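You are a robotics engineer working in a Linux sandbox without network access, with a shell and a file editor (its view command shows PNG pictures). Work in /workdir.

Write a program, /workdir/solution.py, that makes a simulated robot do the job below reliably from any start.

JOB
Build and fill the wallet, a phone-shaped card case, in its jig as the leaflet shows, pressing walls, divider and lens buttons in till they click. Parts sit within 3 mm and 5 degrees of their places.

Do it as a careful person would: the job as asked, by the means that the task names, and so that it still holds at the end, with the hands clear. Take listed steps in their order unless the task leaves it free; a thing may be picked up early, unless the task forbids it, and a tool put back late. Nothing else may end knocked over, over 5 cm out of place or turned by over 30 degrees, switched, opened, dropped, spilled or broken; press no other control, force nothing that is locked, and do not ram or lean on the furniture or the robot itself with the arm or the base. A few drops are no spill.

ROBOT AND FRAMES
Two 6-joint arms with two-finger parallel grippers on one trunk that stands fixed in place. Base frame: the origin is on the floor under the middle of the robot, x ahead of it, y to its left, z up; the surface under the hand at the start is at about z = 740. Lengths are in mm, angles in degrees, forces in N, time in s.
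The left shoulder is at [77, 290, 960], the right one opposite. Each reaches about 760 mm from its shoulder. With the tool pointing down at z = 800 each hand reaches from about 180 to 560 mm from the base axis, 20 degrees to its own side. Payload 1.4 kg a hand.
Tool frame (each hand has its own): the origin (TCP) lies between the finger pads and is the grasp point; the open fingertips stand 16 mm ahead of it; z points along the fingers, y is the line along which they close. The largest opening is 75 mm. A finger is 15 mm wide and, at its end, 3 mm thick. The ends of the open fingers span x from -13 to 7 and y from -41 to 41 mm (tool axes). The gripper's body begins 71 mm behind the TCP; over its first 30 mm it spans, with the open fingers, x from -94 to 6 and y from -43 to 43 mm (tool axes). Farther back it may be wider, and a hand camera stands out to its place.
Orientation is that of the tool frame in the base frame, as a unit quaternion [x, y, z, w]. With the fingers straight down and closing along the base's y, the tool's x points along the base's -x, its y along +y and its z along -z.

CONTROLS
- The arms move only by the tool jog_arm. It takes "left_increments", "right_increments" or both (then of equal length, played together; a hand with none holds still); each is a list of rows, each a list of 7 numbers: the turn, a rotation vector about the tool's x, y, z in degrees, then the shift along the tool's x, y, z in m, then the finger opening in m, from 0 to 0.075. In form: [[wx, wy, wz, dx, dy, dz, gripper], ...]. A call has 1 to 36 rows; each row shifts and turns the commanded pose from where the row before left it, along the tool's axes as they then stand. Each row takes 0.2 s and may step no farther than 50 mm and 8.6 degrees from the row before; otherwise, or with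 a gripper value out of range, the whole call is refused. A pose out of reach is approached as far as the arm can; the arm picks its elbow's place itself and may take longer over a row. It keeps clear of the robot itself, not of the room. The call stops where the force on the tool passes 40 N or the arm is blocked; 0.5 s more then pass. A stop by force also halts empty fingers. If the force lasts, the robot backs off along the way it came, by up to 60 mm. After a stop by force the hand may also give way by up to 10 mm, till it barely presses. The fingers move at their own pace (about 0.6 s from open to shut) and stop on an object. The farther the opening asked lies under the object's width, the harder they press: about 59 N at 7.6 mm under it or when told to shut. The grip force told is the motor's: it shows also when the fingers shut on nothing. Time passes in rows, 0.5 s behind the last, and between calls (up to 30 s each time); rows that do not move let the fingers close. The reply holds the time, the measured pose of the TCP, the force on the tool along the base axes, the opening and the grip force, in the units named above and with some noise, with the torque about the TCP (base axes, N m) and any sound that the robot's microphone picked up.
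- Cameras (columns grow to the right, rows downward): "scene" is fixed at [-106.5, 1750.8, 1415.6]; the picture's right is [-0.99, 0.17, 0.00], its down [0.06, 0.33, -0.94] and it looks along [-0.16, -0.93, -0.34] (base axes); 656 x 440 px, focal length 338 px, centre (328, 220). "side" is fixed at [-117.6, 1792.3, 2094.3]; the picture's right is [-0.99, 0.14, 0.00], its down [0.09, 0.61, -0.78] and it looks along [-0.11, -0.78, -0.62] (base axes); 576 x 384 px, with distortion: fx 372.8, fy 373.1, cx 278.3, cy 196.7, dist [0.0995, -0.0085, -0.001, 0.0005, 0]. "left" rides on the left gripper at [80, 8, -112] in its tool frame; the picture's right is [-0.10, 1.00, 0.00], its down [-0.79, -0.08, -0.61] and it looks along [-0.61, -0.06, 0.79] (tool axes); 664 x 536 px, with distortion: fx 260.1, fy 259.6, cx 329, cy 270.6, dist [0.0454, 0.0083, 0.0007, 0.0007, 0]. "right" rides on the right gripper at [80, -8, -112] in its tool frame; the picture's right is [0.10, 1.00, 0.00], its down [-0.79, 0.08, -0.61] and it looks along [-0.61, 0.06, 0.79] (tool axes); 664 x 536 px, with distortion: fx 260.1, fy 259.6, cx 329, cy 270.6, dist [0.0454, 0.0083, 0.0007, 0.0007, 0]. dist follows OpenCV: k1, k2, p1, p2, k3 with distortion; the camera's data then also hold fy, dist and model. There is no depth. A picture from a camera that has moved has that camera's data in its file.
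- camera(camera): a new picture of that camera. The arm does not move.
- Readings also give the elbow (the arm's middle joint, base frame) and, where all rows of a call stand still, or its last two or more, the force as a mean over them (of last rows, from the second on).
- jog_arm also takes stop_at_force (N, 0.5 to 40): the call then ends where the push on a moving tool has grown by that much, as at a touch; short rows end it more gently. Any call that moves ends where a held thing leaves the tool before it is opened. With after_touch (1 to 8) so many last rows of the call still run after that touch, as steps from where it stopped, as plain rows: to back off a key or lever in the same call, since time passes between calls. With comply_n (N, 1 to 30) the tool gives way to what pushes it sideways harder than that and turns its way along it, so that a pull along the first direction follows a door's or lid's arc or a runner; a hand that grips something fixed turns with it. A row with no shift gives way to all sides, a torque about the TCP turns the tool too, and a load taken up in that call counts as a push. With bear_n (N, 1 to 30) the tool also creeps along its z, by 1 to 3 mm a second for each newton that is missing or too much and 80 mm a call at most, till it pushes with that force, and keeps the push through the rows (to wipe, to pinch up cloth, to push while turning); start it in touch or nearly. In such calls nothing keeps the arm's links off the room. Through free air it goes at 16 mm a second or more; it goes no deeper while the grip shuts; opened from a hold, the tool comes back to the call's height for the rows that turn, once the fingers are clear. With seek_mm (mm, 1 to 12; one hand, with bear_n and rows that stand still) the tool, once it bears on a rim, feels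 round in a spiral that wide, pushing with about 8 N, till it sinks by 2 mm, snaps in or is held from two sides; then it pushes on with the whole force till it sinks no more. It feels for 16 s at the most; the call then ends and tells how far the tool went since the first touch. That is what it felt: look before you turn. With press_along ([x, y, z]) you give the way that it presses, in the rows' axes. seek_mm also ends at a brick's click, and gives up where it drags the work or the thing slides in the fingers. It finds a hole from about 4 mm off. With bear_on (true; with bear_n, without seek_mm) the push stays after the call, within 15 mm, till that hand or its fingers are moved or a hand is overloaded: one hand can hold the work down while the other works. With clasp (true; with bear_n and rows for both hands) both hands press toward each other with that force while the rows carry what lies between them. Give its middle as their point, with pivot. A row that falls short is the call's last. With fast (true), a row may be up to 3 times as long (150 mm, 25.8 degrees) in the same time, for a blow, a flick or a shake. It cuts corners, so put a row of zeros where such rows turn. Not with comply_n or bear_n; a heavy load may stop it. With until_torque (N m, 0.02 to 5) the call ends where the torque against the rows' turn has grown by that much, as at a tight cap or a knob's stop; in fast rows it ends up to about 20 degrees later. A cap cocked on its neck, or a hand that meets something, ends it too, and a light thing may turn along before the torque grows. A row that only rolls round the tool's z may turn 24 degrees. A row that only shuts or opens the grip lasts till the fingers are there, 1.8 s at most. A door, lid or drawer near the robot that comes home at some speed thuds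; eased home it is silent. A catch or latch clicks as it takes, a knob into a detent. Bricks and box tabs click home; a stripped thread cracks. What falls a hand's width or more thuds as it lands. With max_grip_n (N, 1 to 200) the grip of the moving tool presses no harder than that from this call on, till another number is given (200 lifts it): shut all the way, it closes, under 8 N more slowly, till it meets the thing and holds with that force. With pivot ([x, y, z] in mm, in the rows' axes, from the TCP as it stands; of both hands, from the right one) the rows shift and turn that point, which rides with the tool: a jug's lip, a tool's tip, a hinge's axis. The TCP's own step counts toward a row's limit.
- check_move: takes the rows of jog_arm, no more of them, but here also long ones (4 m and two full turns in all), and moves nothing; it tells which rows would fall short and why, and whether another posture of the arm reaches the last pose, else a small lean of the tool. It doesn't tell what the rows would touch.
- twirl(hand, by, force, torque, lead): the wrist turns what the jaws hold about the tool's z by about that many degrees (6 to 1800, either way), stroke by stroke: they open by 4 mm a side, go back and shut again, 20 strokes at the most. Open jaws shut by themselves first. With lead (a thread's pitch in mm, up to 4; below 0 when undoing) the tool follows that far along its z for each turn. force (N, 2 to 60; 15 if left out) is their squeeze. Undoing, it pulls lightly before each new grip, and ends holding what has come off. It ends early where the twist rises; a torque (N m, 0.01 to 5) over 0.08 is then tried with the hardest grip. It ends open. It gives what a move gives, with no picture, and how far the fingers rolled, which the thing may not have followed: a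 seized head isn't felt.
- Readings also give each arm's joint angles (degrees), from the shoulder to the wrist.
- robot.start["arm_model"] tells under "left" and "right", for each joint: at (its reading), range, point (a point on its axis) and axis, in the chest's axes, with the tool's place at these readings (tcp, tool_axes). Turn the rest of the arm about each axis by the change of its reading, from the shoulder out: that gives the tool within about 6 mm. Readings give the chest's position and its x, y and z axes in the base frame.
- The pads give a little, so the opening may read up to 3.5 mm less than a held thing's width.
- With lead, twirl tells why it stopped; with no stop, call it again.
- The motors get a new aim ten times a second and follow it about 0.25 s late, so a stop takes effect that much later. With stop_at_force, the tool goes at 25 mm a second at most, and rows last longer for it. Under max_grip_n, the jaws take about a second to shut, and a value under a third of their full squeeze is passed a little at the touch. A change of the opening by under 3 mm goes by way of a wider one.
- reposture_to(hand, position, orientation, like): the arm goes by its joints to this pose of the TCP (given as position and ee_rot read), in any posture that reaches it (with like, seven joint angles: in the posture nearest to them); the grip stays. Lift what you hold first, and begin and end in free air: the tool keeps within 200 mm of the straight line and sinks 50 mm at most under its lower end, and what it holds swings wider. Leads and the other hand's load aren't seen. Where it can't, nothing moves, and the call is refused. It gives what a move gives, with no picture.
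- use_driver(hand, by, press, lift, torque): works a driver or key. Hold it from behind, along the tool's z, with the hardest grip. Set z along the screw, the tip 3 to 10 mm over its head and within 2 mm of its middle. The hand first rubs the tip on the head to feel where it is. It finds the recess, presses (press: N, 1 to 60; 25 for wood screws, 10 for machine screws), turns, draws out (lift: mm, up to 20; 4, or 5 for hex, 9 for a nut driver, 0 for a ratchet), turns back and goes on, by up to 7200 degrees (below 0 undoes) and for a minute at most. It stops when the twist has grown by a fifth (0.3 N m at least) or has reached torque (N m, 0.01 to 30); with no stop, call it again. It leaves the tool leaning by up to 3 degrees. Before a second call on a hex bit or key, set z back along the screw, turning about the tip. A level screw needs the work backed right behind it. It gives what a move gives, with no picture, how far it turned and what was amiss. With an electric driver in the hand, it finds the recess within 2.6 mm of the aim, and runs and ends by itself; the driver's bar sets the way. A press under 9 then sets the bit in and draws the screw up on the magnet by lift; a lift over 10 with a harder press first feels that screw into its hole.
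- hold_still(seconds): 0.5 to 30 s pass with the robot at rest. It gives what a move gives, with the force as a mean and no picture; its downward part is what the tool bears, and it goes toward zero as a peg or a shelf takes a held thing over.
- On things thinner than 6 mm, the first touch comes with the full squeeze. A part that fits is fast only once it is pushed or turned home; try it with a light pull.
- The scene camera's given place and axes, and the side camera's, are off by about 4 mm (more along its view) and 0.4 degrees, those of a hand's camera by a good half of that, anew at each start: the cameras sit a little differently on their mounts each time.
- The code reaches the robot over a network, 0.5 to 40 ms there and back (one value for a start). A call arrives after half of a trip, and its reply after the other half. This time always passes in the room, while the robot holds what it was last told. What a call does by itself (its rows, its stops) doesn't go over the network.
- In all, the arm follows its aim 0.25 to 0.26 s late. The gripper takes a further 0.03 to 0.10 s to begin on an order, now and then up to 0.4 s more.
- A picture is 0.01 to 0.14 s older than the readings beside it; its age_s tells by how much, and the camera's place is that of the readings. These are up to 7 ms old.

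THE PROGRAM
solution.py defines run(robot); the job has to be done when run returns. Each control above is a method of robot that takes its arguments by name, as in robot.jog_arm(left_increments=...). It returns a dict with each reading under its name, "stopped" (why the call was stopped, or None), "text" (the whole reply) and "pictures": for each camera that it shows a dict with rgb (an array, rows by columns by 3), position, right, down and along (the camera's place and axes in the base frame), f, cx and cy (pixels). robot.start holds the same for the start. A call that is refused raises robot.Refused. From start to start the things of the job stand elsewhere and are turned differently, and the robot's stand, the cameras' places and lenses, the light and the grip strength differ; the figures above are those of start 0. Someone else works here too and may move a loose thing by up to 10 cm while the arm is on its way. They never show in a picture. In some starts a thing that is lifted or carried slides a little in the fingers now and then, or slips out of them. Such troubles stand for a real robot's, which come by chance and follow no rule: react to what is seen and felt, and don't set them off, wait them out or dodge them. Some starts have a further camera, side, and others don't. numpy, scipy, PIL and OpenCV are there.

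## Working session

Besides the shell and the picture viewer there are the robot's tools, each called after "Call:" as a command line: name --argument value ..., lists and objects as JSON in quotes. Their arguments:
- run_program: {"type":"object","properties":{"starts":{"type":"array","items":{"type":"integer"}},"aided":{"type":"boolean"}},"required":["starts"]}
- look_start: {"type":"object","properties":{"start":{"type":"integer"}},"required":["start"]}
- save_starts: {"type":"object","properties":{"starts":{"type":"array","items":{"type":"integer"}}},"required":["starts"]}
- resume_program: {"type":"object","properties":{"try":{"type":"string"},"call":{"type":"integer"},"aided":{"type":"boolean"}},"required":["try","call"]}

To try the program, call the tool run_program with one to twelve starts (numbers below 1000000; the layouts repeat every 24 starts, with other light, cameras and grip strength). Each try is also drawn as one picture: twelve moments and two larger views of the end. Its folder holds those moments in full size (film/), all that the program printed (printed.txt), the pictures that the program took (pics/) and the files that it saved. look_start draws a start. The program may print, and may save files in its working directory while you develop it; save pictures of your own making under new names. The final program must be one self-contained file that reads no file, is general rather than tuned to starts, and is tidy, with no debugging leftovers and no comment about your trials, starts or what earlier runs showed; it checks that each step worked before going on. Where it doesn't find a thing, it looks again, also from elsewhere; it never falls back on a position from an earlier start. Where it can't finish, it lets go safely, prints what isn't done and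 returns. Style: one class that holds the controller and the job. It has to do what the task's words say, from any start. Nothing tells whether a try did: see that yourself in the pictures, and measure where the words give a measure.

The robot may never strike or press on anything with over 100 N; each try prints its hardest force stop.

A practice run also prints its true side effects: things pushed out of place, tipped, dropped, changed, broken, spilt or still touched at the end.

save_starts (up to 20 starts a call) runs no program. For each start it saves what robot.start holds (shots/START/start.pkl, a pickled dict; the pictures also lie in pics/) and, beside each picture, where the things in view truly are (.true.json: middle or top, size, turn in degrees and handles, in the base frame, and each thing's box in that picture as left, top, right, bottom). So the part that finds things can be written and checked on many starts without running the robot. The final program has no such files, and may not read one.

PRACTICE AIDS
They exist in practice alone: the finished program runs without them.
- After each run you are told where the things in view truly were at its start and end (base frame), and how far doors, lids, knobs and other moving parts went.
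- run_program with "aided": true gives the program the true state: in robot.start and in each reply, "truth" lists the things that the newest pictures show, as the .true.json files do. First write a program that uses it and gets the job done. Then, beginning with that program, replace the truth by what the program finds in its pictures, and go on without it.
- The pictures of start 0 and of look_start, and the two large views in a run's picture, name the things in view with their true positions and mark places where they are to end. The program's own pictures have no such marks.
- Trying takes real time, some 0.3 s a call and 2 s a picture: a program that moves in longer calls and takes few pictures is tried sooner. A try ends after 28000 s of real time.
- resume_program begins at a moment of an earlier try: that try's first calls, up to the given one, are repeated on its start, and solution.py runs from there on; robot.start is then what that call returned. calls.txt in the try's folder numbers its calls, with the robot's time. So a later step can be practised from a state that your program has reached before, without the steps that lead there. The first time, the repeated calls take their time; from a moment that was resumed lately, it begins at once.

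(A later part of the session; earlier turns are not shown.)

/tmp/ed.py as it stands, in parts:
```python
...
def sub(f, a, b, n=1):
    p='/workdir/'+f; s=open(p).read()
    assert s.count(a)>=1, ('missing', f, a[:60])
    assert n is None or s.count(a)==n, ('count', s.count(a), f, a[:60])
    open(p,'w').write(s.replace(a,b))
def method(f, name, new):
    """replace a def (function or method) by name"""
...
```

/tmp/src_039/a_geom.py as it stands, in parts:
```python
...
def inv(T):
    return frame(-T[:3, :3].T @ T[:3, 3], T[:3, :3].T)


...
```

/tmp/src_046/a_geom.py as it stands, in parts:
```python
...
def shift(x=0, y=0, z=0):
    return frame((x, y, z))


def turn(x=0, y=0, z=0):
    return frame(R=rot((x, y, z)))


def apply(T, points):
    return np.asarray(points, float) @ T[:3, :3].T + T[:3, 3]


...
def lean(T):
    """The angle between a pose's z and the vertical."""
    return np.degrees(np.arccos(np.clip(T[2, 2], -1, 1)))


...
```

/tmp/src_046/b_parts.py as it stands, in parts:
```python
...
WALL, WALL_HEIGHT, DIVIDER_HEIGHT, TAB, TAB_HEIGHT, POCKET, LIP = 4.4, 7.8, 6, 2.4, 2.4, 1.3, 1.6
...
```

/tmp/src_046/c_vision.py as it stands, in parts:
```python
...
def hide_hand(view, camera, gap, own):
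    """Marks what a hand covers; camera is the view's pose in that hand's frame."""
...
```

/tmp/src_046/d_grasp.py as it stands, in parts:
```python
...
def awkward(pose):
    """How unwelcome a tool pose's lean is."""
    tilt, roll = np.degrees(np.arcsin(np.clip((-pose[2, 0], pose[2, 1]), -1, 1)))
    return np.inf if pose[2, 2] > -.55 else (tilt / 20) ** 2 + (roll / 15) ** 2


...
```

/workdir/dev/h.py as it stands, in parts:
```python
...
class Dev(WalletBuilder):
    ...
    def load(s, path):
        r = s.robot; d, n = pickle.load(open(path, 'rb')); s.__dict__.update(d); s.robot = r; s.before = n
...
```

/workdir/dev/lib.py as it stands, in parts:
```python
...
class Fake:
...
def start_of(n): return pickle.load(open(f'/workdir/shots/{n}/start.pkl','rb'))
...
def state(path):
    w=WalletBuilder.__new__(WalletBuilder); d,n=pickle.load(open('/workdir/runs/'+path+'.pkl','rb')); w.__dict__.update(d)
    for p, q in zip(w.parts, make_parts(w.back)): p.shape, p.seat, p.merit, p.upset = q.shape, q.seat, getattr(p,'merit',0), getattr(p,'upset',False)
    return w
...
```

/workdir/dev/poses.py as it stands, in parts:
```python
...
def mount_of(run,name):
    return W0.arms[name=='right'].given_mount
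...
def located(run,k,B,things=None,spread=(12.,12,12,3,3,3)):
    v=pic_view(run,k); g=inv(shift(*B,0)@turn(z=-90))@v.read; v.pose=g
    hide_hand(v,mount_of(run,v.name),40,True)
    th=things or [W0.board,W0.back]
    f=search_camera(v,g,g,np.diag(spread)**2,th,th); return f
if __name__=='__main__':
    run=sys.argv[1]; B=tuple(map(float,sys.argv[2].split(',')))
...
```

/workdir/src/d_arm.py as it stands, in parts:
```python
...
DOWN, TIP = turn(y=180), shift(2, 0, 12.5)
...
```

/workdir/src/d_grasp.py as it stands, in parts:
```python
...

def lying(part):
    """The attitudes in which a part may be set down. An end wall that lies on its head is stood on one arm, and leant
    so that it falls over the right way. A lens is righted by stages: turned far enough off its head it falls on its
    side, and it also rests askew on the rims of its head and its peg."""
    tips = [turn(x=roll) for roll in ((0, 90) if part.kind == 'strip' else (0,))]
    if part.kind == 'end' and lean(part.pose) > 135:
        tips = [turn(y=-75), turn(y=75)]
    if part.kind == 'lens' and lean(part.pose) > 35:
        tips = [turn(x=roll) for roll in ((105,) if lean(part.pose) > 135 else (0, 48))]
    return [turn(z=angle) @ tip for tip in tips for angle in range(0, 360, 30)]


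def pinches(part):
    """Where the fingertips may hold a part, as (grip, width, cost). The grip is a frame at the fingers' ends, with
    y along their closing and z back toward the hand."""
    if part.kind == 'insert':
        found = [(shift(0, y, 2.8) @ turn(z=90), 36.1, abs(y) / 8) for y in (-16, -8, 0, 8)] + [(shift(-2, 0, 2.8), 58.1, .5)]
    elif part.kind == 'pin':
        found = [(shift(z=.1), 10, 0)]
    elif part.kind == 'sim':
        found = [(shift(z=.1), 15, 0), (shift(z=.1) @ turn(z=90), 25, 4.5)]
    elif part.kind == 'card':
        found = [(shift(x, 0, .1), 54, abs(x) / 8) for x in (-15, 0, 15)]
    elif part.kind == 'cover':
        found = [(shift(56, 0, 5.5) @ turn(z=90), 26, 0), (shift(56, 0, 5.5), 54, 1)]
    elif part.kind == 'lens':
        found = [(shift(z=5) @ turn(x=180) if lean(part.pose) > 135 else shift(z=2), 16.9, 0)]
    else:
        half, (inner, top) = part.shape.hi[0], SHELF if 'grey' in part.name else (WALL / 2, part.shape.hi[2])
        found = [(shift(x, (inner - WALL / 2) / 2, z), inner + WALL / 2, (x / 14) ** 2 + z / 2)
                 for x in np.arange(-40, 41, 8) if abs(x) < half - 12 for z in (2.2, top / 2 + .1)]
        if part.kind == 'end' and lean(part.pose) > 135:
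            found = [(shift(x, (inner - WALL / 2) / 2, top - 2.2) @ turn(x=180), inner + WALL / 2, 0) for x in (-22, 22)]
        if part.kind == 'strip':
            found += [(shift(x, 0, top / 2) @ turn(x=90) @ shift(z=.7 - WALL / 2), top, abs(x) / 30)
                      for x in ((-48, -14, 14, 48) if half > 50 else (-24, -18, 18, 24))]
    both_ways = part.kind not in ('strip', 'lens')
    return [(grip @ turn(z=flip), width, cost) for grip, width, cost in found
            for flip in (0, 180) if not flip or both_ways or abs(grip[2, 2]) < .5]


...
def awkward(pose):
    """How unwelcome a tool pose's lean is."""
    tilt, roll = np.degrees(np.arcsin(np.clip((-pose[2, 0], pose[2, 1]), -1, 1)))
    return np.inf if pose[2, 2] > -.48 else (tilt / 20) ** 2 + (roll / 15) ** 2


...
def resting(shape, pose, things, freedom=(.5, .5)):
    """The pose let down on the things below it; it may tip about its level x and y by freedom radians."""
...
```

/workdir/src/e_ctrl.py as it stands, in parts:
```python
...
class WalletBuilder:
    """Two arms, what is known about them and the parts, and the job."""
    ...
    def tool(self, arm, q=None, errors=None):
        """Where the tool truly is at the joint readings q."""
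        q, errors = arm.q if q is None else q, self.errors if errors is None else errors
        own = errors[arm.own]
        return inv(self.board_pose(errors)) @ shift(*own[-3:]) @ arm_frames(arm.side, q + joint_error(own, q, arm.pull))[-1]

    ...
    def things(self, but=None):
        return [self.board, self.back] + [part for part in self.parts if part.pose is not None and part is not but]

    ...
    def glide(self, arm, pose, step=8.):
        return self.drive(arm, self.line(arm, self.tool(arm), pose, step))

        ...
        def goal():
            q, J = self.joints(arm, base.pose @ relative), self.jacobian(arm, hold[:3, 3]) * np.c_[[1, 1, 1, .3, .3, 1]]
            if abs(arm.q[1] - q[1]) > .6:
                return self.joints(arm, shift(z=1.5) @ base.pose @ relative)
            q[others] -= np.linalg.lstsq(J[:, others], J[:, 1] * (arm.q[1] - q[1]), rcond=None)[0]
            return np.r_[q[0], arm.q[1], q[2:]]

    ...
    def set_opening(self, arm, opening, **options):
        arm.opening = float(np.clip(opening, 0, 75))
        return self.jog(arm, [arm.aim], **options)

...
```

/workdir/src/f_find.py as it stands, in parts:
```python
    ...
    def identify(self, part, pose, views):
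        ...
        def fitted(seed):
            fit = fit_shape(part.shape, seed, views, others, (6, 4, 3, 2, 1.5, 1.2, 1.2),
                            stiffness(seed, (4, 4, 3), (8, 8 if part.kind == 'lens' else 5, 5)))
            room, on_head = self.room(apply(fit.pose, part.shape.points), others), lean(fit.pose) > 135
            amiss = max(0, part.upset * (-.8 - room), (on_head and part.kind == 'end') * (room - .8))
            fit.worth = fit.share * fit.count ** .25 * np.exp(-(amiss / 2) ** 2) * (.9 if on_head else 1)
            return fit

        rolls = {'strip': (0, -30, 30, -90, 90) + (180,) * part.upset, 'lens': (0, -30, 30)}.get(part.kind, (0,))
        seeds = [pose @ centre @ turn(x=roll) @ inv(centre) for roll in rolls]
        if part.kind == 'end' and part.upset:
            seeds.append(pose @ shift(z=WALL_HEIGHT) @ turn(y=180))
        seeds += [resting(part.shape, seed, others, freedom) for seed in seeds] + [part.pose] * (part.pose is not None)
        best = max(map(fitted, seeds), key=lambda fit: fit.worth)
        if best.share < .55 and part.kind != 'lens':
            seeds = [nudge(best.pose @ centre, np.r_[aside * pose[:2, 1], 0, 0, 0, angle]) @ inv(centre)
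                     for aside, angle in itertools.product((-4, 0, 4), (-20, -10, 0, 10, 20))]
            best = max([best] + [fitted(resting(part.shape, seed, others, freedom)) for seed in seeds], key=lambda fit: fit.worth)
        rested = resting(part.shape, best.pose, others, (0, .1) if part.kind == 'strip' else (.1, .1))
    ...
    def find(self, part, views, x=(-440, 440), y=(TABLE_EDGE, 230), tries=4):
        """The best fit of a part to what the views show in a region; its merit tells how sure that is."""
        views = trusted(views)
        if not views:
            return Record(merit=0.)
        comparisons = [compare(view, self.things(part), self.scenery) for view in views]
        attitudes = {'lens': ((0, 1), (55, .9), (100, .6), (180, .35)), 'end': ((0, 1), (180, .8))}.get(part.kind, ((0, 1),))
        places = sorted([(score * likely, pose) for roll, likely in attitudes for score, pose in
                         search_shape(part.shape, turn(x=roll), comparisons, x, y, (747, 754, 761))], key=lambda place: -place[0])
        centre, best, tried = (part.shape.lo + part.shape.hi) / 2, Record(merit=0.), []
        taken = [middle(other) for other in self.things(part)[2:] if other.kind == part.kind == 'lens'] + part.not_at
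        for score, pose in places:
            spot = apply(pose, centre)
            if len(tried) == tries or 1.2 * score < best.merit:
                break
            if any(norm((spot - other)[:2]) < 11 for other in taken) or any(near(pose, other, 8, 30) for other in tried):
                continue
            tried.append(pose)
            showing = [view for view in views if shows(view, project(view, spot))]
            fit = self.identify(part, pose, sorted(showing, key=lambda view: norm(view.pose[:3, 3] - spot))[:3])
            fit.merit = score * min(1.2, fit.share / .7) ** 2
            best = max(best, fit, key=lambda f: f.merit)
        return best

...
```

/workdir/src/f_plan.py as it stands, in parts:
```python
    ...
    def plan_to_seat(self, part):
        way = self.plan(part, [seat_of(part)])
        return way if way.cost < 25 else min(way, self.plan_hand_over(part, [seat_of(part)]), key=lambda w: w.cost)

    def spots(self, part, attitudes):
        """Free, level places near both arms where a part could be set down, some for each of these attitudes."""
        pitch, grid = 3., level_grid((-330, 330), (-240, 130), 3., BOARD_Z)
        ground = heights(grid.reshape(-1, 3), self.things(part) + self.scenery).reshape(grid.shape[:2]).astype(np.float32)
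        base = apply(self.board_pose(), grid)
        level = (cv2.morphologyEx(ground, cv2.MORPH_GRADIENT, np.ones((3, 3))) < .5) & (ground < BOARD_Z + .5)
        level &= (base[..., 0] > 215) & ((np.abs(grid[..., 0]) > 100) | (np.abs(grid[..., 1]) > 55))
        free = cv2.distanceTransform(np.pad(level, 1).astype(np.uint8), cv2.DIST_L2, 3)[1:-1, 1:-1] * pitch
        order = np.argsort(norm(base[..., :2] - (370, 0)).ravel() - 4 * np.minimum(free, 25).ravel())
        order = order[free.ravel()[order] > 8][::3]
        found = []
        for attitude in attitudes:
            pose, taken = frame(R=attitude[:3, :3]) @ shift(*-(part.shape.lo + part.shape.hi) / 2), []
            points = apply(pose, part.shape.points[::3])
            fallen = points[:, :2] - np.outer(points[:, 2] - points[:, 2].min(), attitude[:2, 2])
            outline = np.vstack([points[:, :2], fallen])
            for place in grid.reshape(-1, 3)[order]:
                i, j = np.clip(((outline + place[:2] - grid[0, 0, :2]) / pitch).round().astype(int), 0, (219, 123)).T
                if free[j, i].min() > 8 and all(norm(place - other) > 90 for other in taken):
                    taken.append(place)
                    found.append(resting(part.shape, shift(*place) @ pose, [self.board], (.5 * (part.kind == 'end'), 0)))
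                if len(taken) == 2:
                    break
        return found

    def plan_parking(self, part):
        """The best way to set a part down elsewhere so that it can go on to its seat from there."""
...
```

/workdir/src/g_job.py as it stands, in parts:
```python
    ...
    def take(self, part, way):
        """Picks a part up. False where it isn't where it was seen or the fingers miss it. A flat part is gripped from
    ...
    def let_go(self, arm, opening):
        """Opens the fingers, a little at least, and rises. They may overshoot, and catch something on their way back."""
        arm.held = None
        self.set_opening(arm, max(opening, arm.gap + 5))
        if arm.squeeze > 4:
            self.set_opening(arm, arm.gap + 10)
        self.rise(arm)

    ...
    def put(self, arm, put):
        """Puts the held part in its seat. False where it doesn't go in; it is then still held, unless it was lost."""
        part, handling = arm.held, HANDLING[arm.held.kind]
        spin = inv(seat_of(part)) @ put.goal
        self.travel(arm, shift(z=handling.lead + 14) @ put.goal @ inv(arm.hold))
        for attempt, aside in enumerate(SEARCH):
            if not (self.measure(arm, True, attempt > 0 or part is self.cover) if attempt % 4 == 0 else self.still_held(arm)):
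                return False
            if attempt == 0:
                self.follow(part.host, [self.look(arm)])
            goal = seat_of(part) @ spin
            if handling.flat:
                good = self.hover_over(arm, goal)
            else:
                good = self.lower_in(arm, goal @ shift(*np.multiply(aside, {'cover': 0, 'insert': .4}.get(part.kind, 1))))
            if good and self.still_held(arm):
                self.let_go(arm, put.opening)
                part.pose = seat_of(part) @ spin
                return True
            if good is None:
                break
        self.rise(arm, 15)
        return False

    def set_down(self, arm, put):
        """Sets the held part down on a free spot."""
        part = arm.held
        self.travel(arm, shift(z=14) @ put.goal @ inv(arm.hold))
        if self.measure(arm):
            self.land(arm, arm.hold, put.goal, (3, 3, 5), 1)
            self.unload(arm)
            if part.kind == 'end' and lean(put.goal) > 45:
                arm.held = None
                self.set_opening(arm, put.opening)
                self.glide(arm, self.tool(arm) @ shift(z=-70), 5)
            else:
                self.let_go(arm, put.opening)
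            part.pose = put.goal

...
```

View /tmp/a.png

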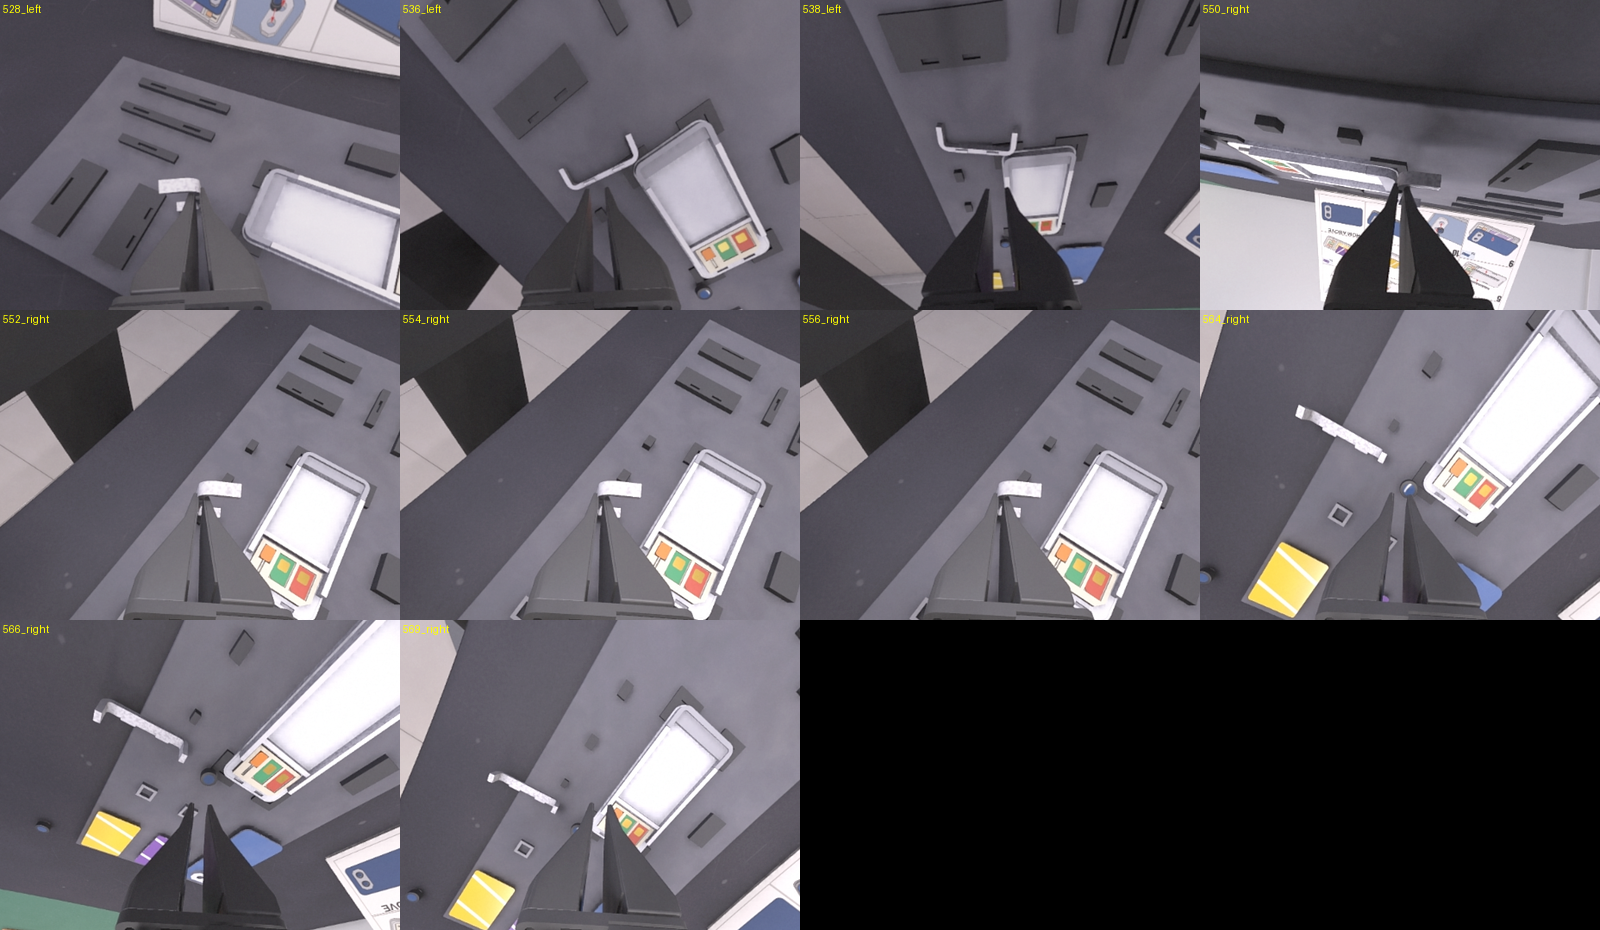

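```bash
cd /workdir; cat > /tmp/p4.py <<'EOF'
exec(open('/workdir/dev/ed.py').read())
method('src/d_grasp.py','lying','''
def lying(part):
    """The attitudes in which a part may be set down. An end wall or a lens that lies on its head is righted by stages.
    The wall also stands on its outer face. The lens falls on its side when it is turned far enough off its head, and
    it also rests askew on the rims of its head and its peg."""
    rolls = (0, 90) if part.kind == 'strip' else (0,)
    if part.kind == 'end' and lean(part.pose) > 55:
        rolls = (90, 100) if lean(part.pose) > 135 else (10, 20)
    if part.kind == 'lens' and lean(part.pose) > 35:
        rolls = (105,) if lean(part.pose) > 135 else (0, 48)
    return [turn(z=angle) @ turn(x=roll) for roll in rolls for angle in range(0, 360, 30)]
''')
sub('src/d_grasp.py','''        if part.kind == 'end' and lean(part.pose) > 135:
            found = [(shift(x, (inner - WALL / 2) / 2, top - 2.2) @ turn(x=180), inner + WALL / 2, 0) for x in (-22, 22)]
''','')
sub('src/d_grasp.py','''    else:
        half, (inner, top)''','''    elif part.kind == 'end' and lean(part.pose) > 55:
        grip = shift(0, 20, 6.3) @ turn(x=180) if lean(part.pose) > 135 else shift(0, 15, WALL_HEIGHT / 2) @ turn(x=-90)
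        found = [(shift(x) @ grip @ turn(z=90), WALL, 0) for x in (-34.35, 34.35)]
    else:
        half, (inner, top)''')
sub('src/d_grasp.py',"return np.inf if pose[2, 2] > -.48 else","return np.inf if pose[2, 2] > -.55 else")
sub('src/f_plan.py','''            points = apply(pose, part.shape.points[::3])
            fallen = points[:, :2] - np.outer(points[:, 2] - points[:, 2].min(), attitude[:2, 2])
            outline = np.vstack([points[:, :2], fallen])
''','''            outline = apply(pose, part.shape.points[::3])[:, :2]
''')
sub('src/f_plan.py',"(.5 * (part.kind == 'end'), 0)","(.5 * (part.kind == 'end' and lean(attitude) < 5), 0)")
sub('src/g_job.py','''            if part.kind == 'end' and lean(put.goal) > 45:
                arm.held = None
                self.set_opening(arm, put.opening)
                self.glide(arm, self.tool(arm) @ shift(z=-70), 5)
            else:
                self.let_go(arm, put.opening)
''','''            self.let_go(arm, put.opening)
''')
sub('src/f_find.py','''        attitudes = {'lens': ((0, 1), (55, .9), (100, .6), (180, .35)), 'end': ((0, 1), (180, .8))}.get(part.kind, ((0, 1),))
''','''        attitudes = {'lens': ((0, 1), (55, .9), (100, .6), (180, .35)),
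                     'end': ((0, 1), (180, .8)) + ((90, .9),) * part.upset}.get(part.kind, ((0, 1),))
''')
sub('src/f_find.py','''            fit.worth = fit.share * fit.count ** .25 * np.exp(-(amiss / 2) ** 2) * (.9 if on_head else 1)
''','''            fit.likely = np.exp(-(amiss / 2) ** 2)
            fit.worth = fit.share * fit.count ** .25 * fit.likely * (.9 if on_head else 1)
''')
sub('src/f_find.py',"fit.merit = score * min(1.2, fit.share / .7) ** 2","fit.merit = score * min(1.2, fit.share / .7) ** 2 * (fit.likely if part.kind == 'end' else 1)")
sub('src/f_find.py',"if part.kind == 'end' and part.upset:","if part.kind == 'end' and part.upset and abs(pose[2, 2]) > .5:")
EOF
python3 /tmp/p4.py; cat > /tmp/t.py <<'EOF'
import sys
exec(open('/workdir/dev/poses.py').read().split("if __name__")[0])
W0=WalletBuilder(Fake(start_of(113)))
w=state('045_start97/k8'); part=w.parts[8]; part.upset=True
w.errors[:2]=425,-95
for p in w.parts[12:]: p.pose=None
def planned(part):
    t=time.time(); a=w.plan_to_seat(part).cost; way=w.plan_parking(part)
    print('   seat',a,'park %.1f'%way.cost,'%.0f s'%(time.time()-t),end='')
    if way.cost<np.inf: print('   ',way.arm.name,way.grasp.grip[:3,3],'take lean %.0f'%lean(way.take.pose@DOWN),'put lean %.0f'%lean(way.put.goal@inv(way.grasp.hold)@DOWN),way.put.goal[:3,3],'roll %.0f'%lean(way.put.goal),way.take.opening,way.put.opening,end='')
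    print(); return way
if sys.argv[1]=='a':
    V=pickle.load(open('/tmp/v113.pkl','rb'))
    for ks,(views,pose) in V.items():
        part.pose=None; c=pose[:2,3]
        f=w.find(part,views,c[0]+np.array((-70,70)),c[1]+np.array((-70,70)))
        print(ks,'merit %.2f share %.2f lean %.0f'%(f.merit,f.share,lean(f.pose)),f.pose[:3,3]); part.pose=f.pose
        if ks[0]>480:
            way=planned(part)
            if way.cost<np.inf: part.pose=resting(part.shape,way.put.goal,[w.board],(.6,0)); planned(part)
else:
    run='048_start113'
    for ks,c in (((564,566),(70,-82)),((573,576),(-4,-19)),):
        views=[located(run,k,(425,-95),w.things(part)) for k in ks]
        for v in views: v.hidden[:]=0; hide_hand(v,mount_of(run,v.name),10,True)
        part.pose=None; f=w.find(part,views,c[0]+np.array((-70,70)),c[1]+np.array((-70,70)))
        print(ks,[round(v.trust,2) for v in views],'merit %.2f share %.2f lean %.0f'%(f.merit,f.share,lean(f.pose)),f.pose[:3,3])
        if ks[0]==564: part.pose=f.pose; planned(part)
    part=w.parts[7]; part.done=False; w.parts[8].pose=None
    for roll in (180,90):
        part.pose=resting(part.shape,shift(-100,-170,760)@turn(z=30)@turn(x=roll),[w.board],(0,0)); print('grey',roll); planned(part)
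EOF
python3 /tmp/t.py a > /tmp/oa.txt 2>&1 & python3 /tmp/t.py b; wait; cat /tmp/oa.txt
```

```text
(564, 566) [np.float64(0.77), np.float64(0.68)] merit 0.95 share 0.81 lean 90 [  85.65 -115.39  751.19]
   seat inf park 17.5 2 s    right [34.35 15.    3.9 ] take lean 37 put lean 33 [-15.   -72.48 751.67] roll 20 17.4 13.4
(573, 576) [np.float64(0.6), np.float64(0.83)] merit 0.53 share 0.84 lean 63 [-19.19  32.53 752.47]
grey 180
   seat inf park inf 1 s
grey 90
   seat inf park inf 1 s
(470, 473) merit 0.94 share 0.74 lean 17 [  87.43 -143.17  742.64]
(485, 487) merit 0.84 share 0.71 lean 180 [  87.46 -137.94  747.8 ]
   seat inf park inf 1 s
(508, 510) merit 0.93 share 0.77 lean 180 [ 72.75 -77.32 756.8 ]
   seat inf park 70.3 3 s    right [34.35 20.    6.3 ] take lean 38 put lean 43 [-15.   -85.4  752.52] roll 100 17.4 13.4
   seat inf park 29.6 2 s    right [34.35 15.    3.9 ] take lean 25 put lean 48 [-128.52  -66.    751.67] roll 20 18.6 13.4
(745, 747) merit 0.85 share 0.74 lean 180 [110.4  -86.79 756.79]
   seat inf park 71.6 3 s    right [34.35 20.    6.3 ] take lean 30 put lean 50 [-15.   -85.4  752.52] roll 100 17.4 13.4
   seat inf park 29.6 2 s    right [34.35 15.    3.9 ] take lean 25 put lean 48 [-128.52  -66.    751.67] roll 20 18.6 13.4
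```

```bash
cd /workdir; ls src; wc -l src/*.py; cat dev/mk.sh; diff -r src /tmp/src_046 | head -400
```

```text
a_geom.py
b_parts.py
c_vision.py
c_wsearch.py
d_arm.py
d_grasp.py
e_ctrl.py
f_find.py
f_plan.py
g_job.py
   183 src/a_geom.py
   111 src/b_parts.py
   198 src/c_vision.py
   160 src/c_wsearch.py
   136 src/d_arm.py
   153 src/d_grasp.py
   385 src/e_ctrl.py
   138 src/f_find.py
   166 src/f_plan.py
   526 src/g_job.py
  2156 total
#!/bin/bash
# usage: dev/mk.sh [experiment.py]
cd /workdir
if [ -n "$1" ]; then cat src/*.py dev/h.py "$@" > solution.py; else cat src/*.py > solution.py; fi
python3 -m py_compile solution.py && wc -l solution.py
diff -r src/d_arm.py /tmp/src_046/d_arm.py
42c42
<     """The joint angles for a tool pose in the base frame; beyond reach the elbow is all but straight."""
---
>     """The joint angles for a tool pose in the base frame; beyond reach the elbow is straight."""
49c49
<     bend = np.arccos(np.clip(reach, -1, .99))
---
>     bend = np.arccos(np.clip(reach, -1, 1))
diff -r src/d_grasp.py /tmp/src_046/d_grasp.py
25,27c25,26
<     """The attitudes in which a part may be set down. An end wall or a lens that lies on its head is righted by stages.
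<     The wall also stands on its outer face. The lens falls on its side when it is turned far enough off its head, and
<     it also rests askew on the rims of its head and its peg."""
---
>     """The attitudes in which a part may be set down. A lens is righted by stages: turned far enough off its head it
>     falls on its side, and it also rests askew on the rims of its head and its peg."""
29,30d27
<     if part.kind == 'end' and lean(part.pose) > 55:
<         rolls = (90, 100) if lean(part.pose) > 135 else (10, 20)
51,53d47
<     elif part.kind == 'end' and lean(part.pose) > 55:
<         grip = shift(0, 20, 6.3) @ turn(x=180) if lean(part.pose) > 135 else shift(0, 15, WALL_HEIGHT / 2) @ turn(x=-90)
<         found = [(shift(x) @ grip @ turn(z=90), WALL, 0) for x in (-34.35, 34.35)]
diff -r src/e_ctrl.py /tmp/src_046/e_ctrl.py
93,94d92
<         """A located picture. One that is far from what the joints say is taken again after a pause."""
<         errors, doubt, tip = self.errors, self.doubt, self.tool(arm) @ TIP
97,101d94
<         if not near(self.tool(arm) @ TIP, tip, 8, 5):
<             self.errors, self.doubt = errors, doubt
<             self.jog(arm, [arm.aim] * 5)
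<             view = self.picture(arm)
<             self.locate(arm, view)
119,122c112,113
<         best = None
<         for size, marks, better, enough in ((0, self.marks(), 0, .6), (1, self.marks(), .1, .4), (1, [self.board], .1, .4),
<                                             (3, self.marks(), .35, 0)):
<             doubt = self.doubt + np.diag((size * upset) ** 2)
---
>         best, wide = None, self.doubt + np.diag(upset ** 2)
>         for doubt, marks, enough in ((self.doubt, self.marks(), .6), (wide, self.marks(), .4), (wide, [self.board], 0)):
125c116
<             if best is None or found.trust > max(best[0].trust, .3) + better:
---
>             if best is None or found.trust > best[0].trust + .1:
207,209d197
<             if arm.gap > arm.opening + 4 and arm.squeeze > 4:
<                 self.shed(arm)
<                 self.travel(arm, pose)
diff -r src/f_find.py /tmp/src_046/f_find.py
6c6
<         upset may stand on its head; taken the wrong way up, it would seem to be sunk into the ground or to float."""
---
>         upset may stand on its head; taken for upright, it would seem sunk into the ground."""
13,16c13,14
<             room, on_head = self.room(apply(fit.pose, part.shape.points), others), lean(fit.pose) > 135
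<             amiss = max(0, part.upset * (-.8 - room), (on_head and part.kind == 'end') * (room - .8))
<             fit.likely = np.exp(-(amiss / 2) ** 2)
<             fit.worth = fit.share * fit.count ** .25 * fit.likely * (.9 if on_head else 1)
---
>             sunk = part.upset * max(0, -.8 - self.room(apply(fit.pose, part.shape.points), others))
>             fit.worth = fit.share * fit.count ** .25 * np.exp(-(sunk / 2) ** 2) * (.9 if lean(fit.pose) > 135 else 1)
21,22d18
<         if part.kind == 'end' and part.upset and abs(pose[2, 2]) > .5:
<             seeds.append(pose @ shift(z=WALL_HEIGHT) @ turn(y=180))
33,34d28
<         if part.kind == 'card' and best.pose[0, 0] < 0:    # it looks the same either way round, and hardly turns in a fall
<             best.pose = best.pose @ turn(z=180)
43,44c37
<         attitudes = {'lens': ((0, 1), (55, .9), (100, .6), (180, .35)),
<                      'end': ((0, 1), (180, .8)) + ((90, .9),) * part.upset}.get(part.kind, ((0, 1),))
---
>         attitudes = {'lens': ((0, 1), (55, .9), (100, .6), (180, .35)), 'end': ((0, 1), (180, .8))}.get(part.kind, ((0, 1),))
58c51
<             fit.merit = score * min(1.2, fit.share / .7) ** 2 * (fit.likely if part.kind == 'end' else 1)
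---
>             fit.merit = score * min(1.2, fit.share / .7) ** 2
diff -r src/f_plan.py /tmp/src_046/f_plan.py
146c146
<                     found.append(resting(part.shape, shift(*place) @ pose, [self.board], (.5 * (part.kind == 'end' and lean(attitude) < 5), 0)))
---
>                     found.append(resting(part.shape, shift(*place) @ pose, [self.board], (.5 * (part.kind == 'end'), 0)))
diff -r src/g_job.py /tmp/src_046/g_job.py
111d110
<             self.rise(arm, 35)
130c129
<         part.landmark, part.examined, part.upset = False, False, True
---
>         part.landmark = part.examined = False
281,286d279
<         self.let_go(arm, arm.gap + 10)
< 
<     def shed(self, arm):
<         """Lays down what the fingers have caught by chance."""
<         for spot in self.spots(self.parts[0], [np.eye(4)])[:1]:
<             self.travel(arm, shift(z=4) @ spot @ turn(z=90) @ leaning(0))
```

```bash
cd /workdir; cat src/f_find.py; cat /tmp/t.py; cat dev/e_flip.py; grep -n CAP dev/h.py
```

```text
    # ------------------------------------------------------------ finding the parts

    def identify(self, part, pose, views):
        """The best fit of a part about a pose, over the ways that it may be rolled or turned there. One that was
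        upset may stand on its head; taken the wrong way up, it would seem to be sunk into the ground or to float."""
        centre, others = shift(*(part.shape.lo + part.shape.hi) / 2), self.things(part)
        freedom = {'strip': (0, .4), 'lens': (0, 0)}.get(part.kind, (.6, .4))

        def fitted(seed):
            fit = fit_shape(part.shape, seed, views, others, (6, 4, 3, 2, 1.5, 1.2, 1.2),
                            stiffness(seed, (4, 4, 3), (8, 8 if part.kind == 'lens' else 5, 5)))
            room, on_head = self.room(apply(fit.pose, part.shape.points), others), lean(fit.pose) > 135
            amiss = max(0, part.upset * (-.8 - room), (on_head and part.kind == 'end') * (room - .8))
            fit.likely = np.exp(-(amiss / 2) ** 2)
            fit.worth = fit.share * fit.count ** .25 * fit.likely * (.9 if on_head else 1)
            return fit

        rolls = {'strip': (0, -30, 30, -90, 90) + (180,) * part.upset, 'lens': (0, -30, 30)}.get(part.kind, (0,))
        seeds = [pose @ centre @ turn(x=roll) @ inv(centre) for roll in rolls]
        if part.kind == 'end' and part.upset and abs(pose[2, 2]) > .5:
            seeds.append(pose @ shift(z=WALL_HEIGHT) @ turn(y=180))
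        seeds += [resting(part.shape, seed, others, freedom) for seed in seeds] + [part.pose] * (part.pose is not None)
        best = max(map(fitted, seeds), key=lambda fit: fit.worth)
        if best.share < .55 and part.kind != 'lens':
            seeds = [nudge(best.pose @ centre, np.r_[aside * pose[:2, 1], 0, 0, 0, angle]) @ inv(centre)
                     for aside, angle in itertools.product((-4, 0, 4), (-20, -10, 0, 10, 20))]
            best = max([best] + [fitted(resting(part.shape, seed, others, freedom)) for seed in seeds], key=lambda fit: fit.worth)
        rested = resting(part.shape, best.pose, others, (0, .1) if part.kind == 'strip' else (.1, .1))
        fit = fit_shape(part.shape, rested, views, others, (2, 1.5, 1.2), stiffness(np.eye(4), (2, 2, .05), (.2, .2, 3)))
        if fit.share > best.share - .1 or 0 < (rested @ centre - best.pose @ centre)[2, 3] < 3.5:
            best.pose = fit.pose
        if part.kind == 'card' and best.pose[0, 0] < 0:    # it looks the same either way round, and hardly turns in a fall
            best.pose = best.pose @ turn(z=180)
        return best

    def find(self, part, views, x=(-440, 440), y=(TABLE_EDGE, 230), tries=4):
        """The best fit of a part to what the views show in a region; its merit tells how sure that is."""
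        views = trusted(views)
        if not views:
            return Record(merit=0.)
        comparisons = [compare(view, self.things(part), self.scenery) for view in views]
        attitudes = {'lens': ((0, 1), (55, .9), (100, .6), (180, .35)),
                     'end': ((0, 1), (180, .8)) + ((90, .9),) * part.upset}.get(part.kind, ((0, 1),))
        places = sorted([(score * likely, pose) for roll, likely in attitudes for score, pose in
                         search_shape(part.shape, turn(x=roll), comparisons, x, y, (747, 754, 761))], key=lambda place: -place[0])
        centre, best, tried = (part.shape.lo + part.shape.hi) / 2, Record(merit=0.), []
        taken = [middle(other) for other in self.things(part)[2:] if other.kind == part.kind == 'lens'] + part.not_at
        for score, pose in places:
            spot = apply(pose, centre)
            if len(tried) == tries or 1.2 * score < best.merit:
                break
            if any(norm((spot - other)[:2]) < 11 for other in taken) or any(near(pose, other, 8, 30) for other in tried):
                continue
            tried.append(pose)
            showing = [view for view in views if shows(view, project(view, spot))]
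            fit = self.identify(part, pose, sorted(showing, key=lambda view: norm(view.pose[:3, 3] - spot))[:3])
            fit.merit = score * min(1.2, fit.share / .7) ** 2 * (fit.likely if part.kind == 'end' else 1)
            best = max(best, fit, key=lambda f: f.merit)
        return best

    def survey(self):
        """Views of the whole table from above."""
        if not self.overview:
            self.overview = [self.inspect(np.array((x * side, y, 750.)), 280)
                             for side in (-1, 1) for x, y in ((90, -105), (280, -105), (280, 75), (90, 75))]
        return self.overview

    def take_stock(self):
        """Finds the leaflet and the parts that lie about, the large ones first; doubtful ones from close up."""
        views = trusted(self.survey())
        pose = search_leaflet([compare(view, self.things(), []) for view in views]) if views else None
        self.scenery = [] if pose is None else [Record(shape=leaflet_shape(), pose=pose)]
        for part in sorted(self.parts, key=lambda part: (part.kind != 'end', -part.shape.hi[0])):
            if part.pose is None:
                fit = self.find(part, views)
                part.pose, part.merit = fit.pose if fit.merit > .05 else None, fit.merit
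        for part in self.parts:
            if not part.done and part.merit < (.05 if part.kind == 'lens' else .5):
                self.examine(part)

    def lose(self, part):
        """Forgets where a part is."""
        part.last_place = part.last_place if part.pose is None else middle(part)
        part.pose, part.upset, self.overview = None, True, []
        part.on_stand = part.landmark = part.examined = part.done = False

    def search(self, part):
        """Looks for a part round the place where it was last known, then all over the table."""
        fit, place, part.last_place = Record(merit=0.), part.last_place, None
        if place is not None:
            views = [self.inspect(np.r_[place[:2] + (x, 0), 750], 260) for x in (-60, 60)]
            fit = self.find(part, views, place[0] + (-170, 170), np.maximum(place[1] + (-170, 170), TABLE_EDGE))
        if fit.merit < .45:
            fit = max(fit, self.find(part, self.survey()), key=lambda f: f.merit)
        part.pose, part.merit = fit.pose if fit.merit > .05 else None, fit.merit

    def close_ups(self, place, distance=180):
        """Two views of a place from different sides; from farther off where too little of the board shows."""
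        views = []
        for farther in (1, 1, 1.25, 1.5):
            if len(trusted(views)) < 2:
                views.append(self.inspect(place, distance * farther, unlike=[view for view in views if view]))
        return trusted(views)

    def examine(self, part):
        """Makes sure of a loose part's pose from two sides, close up."""
        for attempt in range(9):
            if part.on_stand or part.examined:
                return True
            part.not_at = part.not_at if attempt % 4 else []
            if part.pose is None:
                self.search(part)
            if part.pose is None:
                self.overview, part.not_at = [], []
                self.find_board(self.arms[attempt % 2])
                continue
            place, reach = middle(part), np.array((-1, 1)) * (norm(part.shape.hi - part.shape.lo) / 2 + 30)
            fit = self.find(part, self.close_ups(place), place[0] + reach, place[1] + reach)
            agrees = fit.merit > 0 and fit.share > .6 and norm(misplaced(part, fit.pose)[:3]) < 5
            merit, part.merit = max(fit.merit, agrees * part.merit * .8), 0
            if merit > (.14 if part.kind == 'lens' else .3):
                part.pose, part.examined, part.not_at = fit.pose, True, []
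            else:
                if not part.not_at:
                    self.lose(part)
                part.pose, part.not_at = None, part.not_at + [place]
        return part.examined

    def confirm(self, part, view):
        """Checks in a new view that a part is where it was, and refines that."""
        free = ((2, 2, .1), (.2, .2, 3)) if part.on_stand else ((2, 2, .2), (.7, .7, 2))
        fit = self.refit(part, [view], stiffness(frame(R=part.pose[:3, :3] if part.on_stand else np.eye(3)), *free))
        if fit.share < .28:
            self.lose(part)
            return False
        part.pose = fit.pose
        return True
import sys
exec(open('/workdir/dev/poses.py').read().split("if __name__")[0])
W0=WalletBuilder(Fake(start_of(113)))
w=state('045_start97/k8'); part=w.parts[8]; part.upset=True
w.errors[:2]=425,-95
for p in w.parts[12:]: p.pose=None
def planned(part):
    t=time.time(); a=w.plan_to_seat(part).cost; way=w.plan_parking(part)
    print('   seat',a,'park %.1f'%way.cost,'%.0f s'%(time.time()-t),end='')
    if way.cost<np.inf: print('   ',way.arm.name,way.grasp.grip[:3,3],'take lean %.0f'%lean(way.take.pose@DOWN),'put lean %.0f'%lean(way.put.goal@inv(way.grasp.hold)@DOWN),way.put.goal[:3,3],'roll %.0f'%lean(way.put.goal),way.take.opening,way.put.opening,end='')
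    print(); return way
if sys.argv[1]=='a':
    V=pickle.load(open('/tmp/v113.pkl','rb'))
    for ks,(views,pose) in V.items():
        part.pose=None; c=pose[:2,3]
        f=w.find(part,views,c[0]+np.array((-70,70)),c[1]+np.array((-70,70)))
        print(ks,'merit %.2f share %.2f lean %.0f'%(f.merit,f.share,lean(f.pose)),f.pose[:3,3]); part.pose=f.pose
        if ks[0]>480:
            way=planned(part)
            if way.cost<np.inf: part.pose=resting(part.shape,way.put.goal,[w.board],(.6,0)); planned(part)
else:
    run='048_start113'
    for ks,c in (((564,566),(70,-82)),((573,576),(-4,-19)),):
        views=[located(run,k,(425,-95),w.things(part)) for k in ks]
        for v in views: v.hidden[:]=0; hide_hand(v,mount_of(run,v.name),10,True)
        part.pose=None; f=w.find(part,views,c[0]+np.array((-70,70)),c[1]+np.array((-70,70)))
        print(ks,[round(v.trust,2) for v in views],'merit %.2f share %.2f lean %.0f'%(f.merit,f.share,lean(f.pose)),f.pose[:3,3])
        if ks[0]==564: part.pose=f.pose; planned(part)
    part=w.parts[7]; part.done=False; w.parts[8].pose=None
    for roll in (180,90):
        part.pose=resting(part.shape,shift(-100,-170,760)@turn(z=30)@turn(x=roll),[w.board],(0,0)); print('grey',roll); planned(part)
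def experiment(robot):
    if len(robot.start.get('pictures', {})) > 2:
        w = Dev(robot); w.prepare(); w.install(w.parts[0]); w.withdraw(); return
    now, robot.start = robot.start, pickle.load(open('/workdir/shots/113/start.pkl', 'rb'))
    w = Dev(robot); robot.start = now
    w.note(now)
    for arm in w.arms: w.forget_aim(arm); arm.opening = 10.
    for p in w.parts[:8]: p.pose, p.done, p.on_stand, p.landmark = p.seat, True, False, True
    w.clicks = 4
    w.scenery = [Record(shape=leaflet_shape(), pose=shift(0, 160, 740) @ turn(x=60))]
    for arm in w.arms: w.find_board(arm)
    for arm in w.arms: w.calibrate(arm)
    part = w.parts[8]; part.pose, part.upset = shift(87, -138, 742), True
    w.parts[12].pose = shift(88, -46, 754)
    w.install(part); w.withdraw()
6:LOG = []; FITS = 'fits'; CAP = 600
15:            if len(s.calls) > s.limit: raise RuntimeError('CAP')
81:    def review(s): log('>> REVIEW', s.n()); s.robot.limit = len(s.robot.calls) + CAP; super().review(); s.last_views = None
91:        s.last_views = None; s.robot.limit = len(s.robot.calls) + CAP; s.keep('k%d' % [p is part for p in s.parts].index(True)); ok = super().install(part)
```

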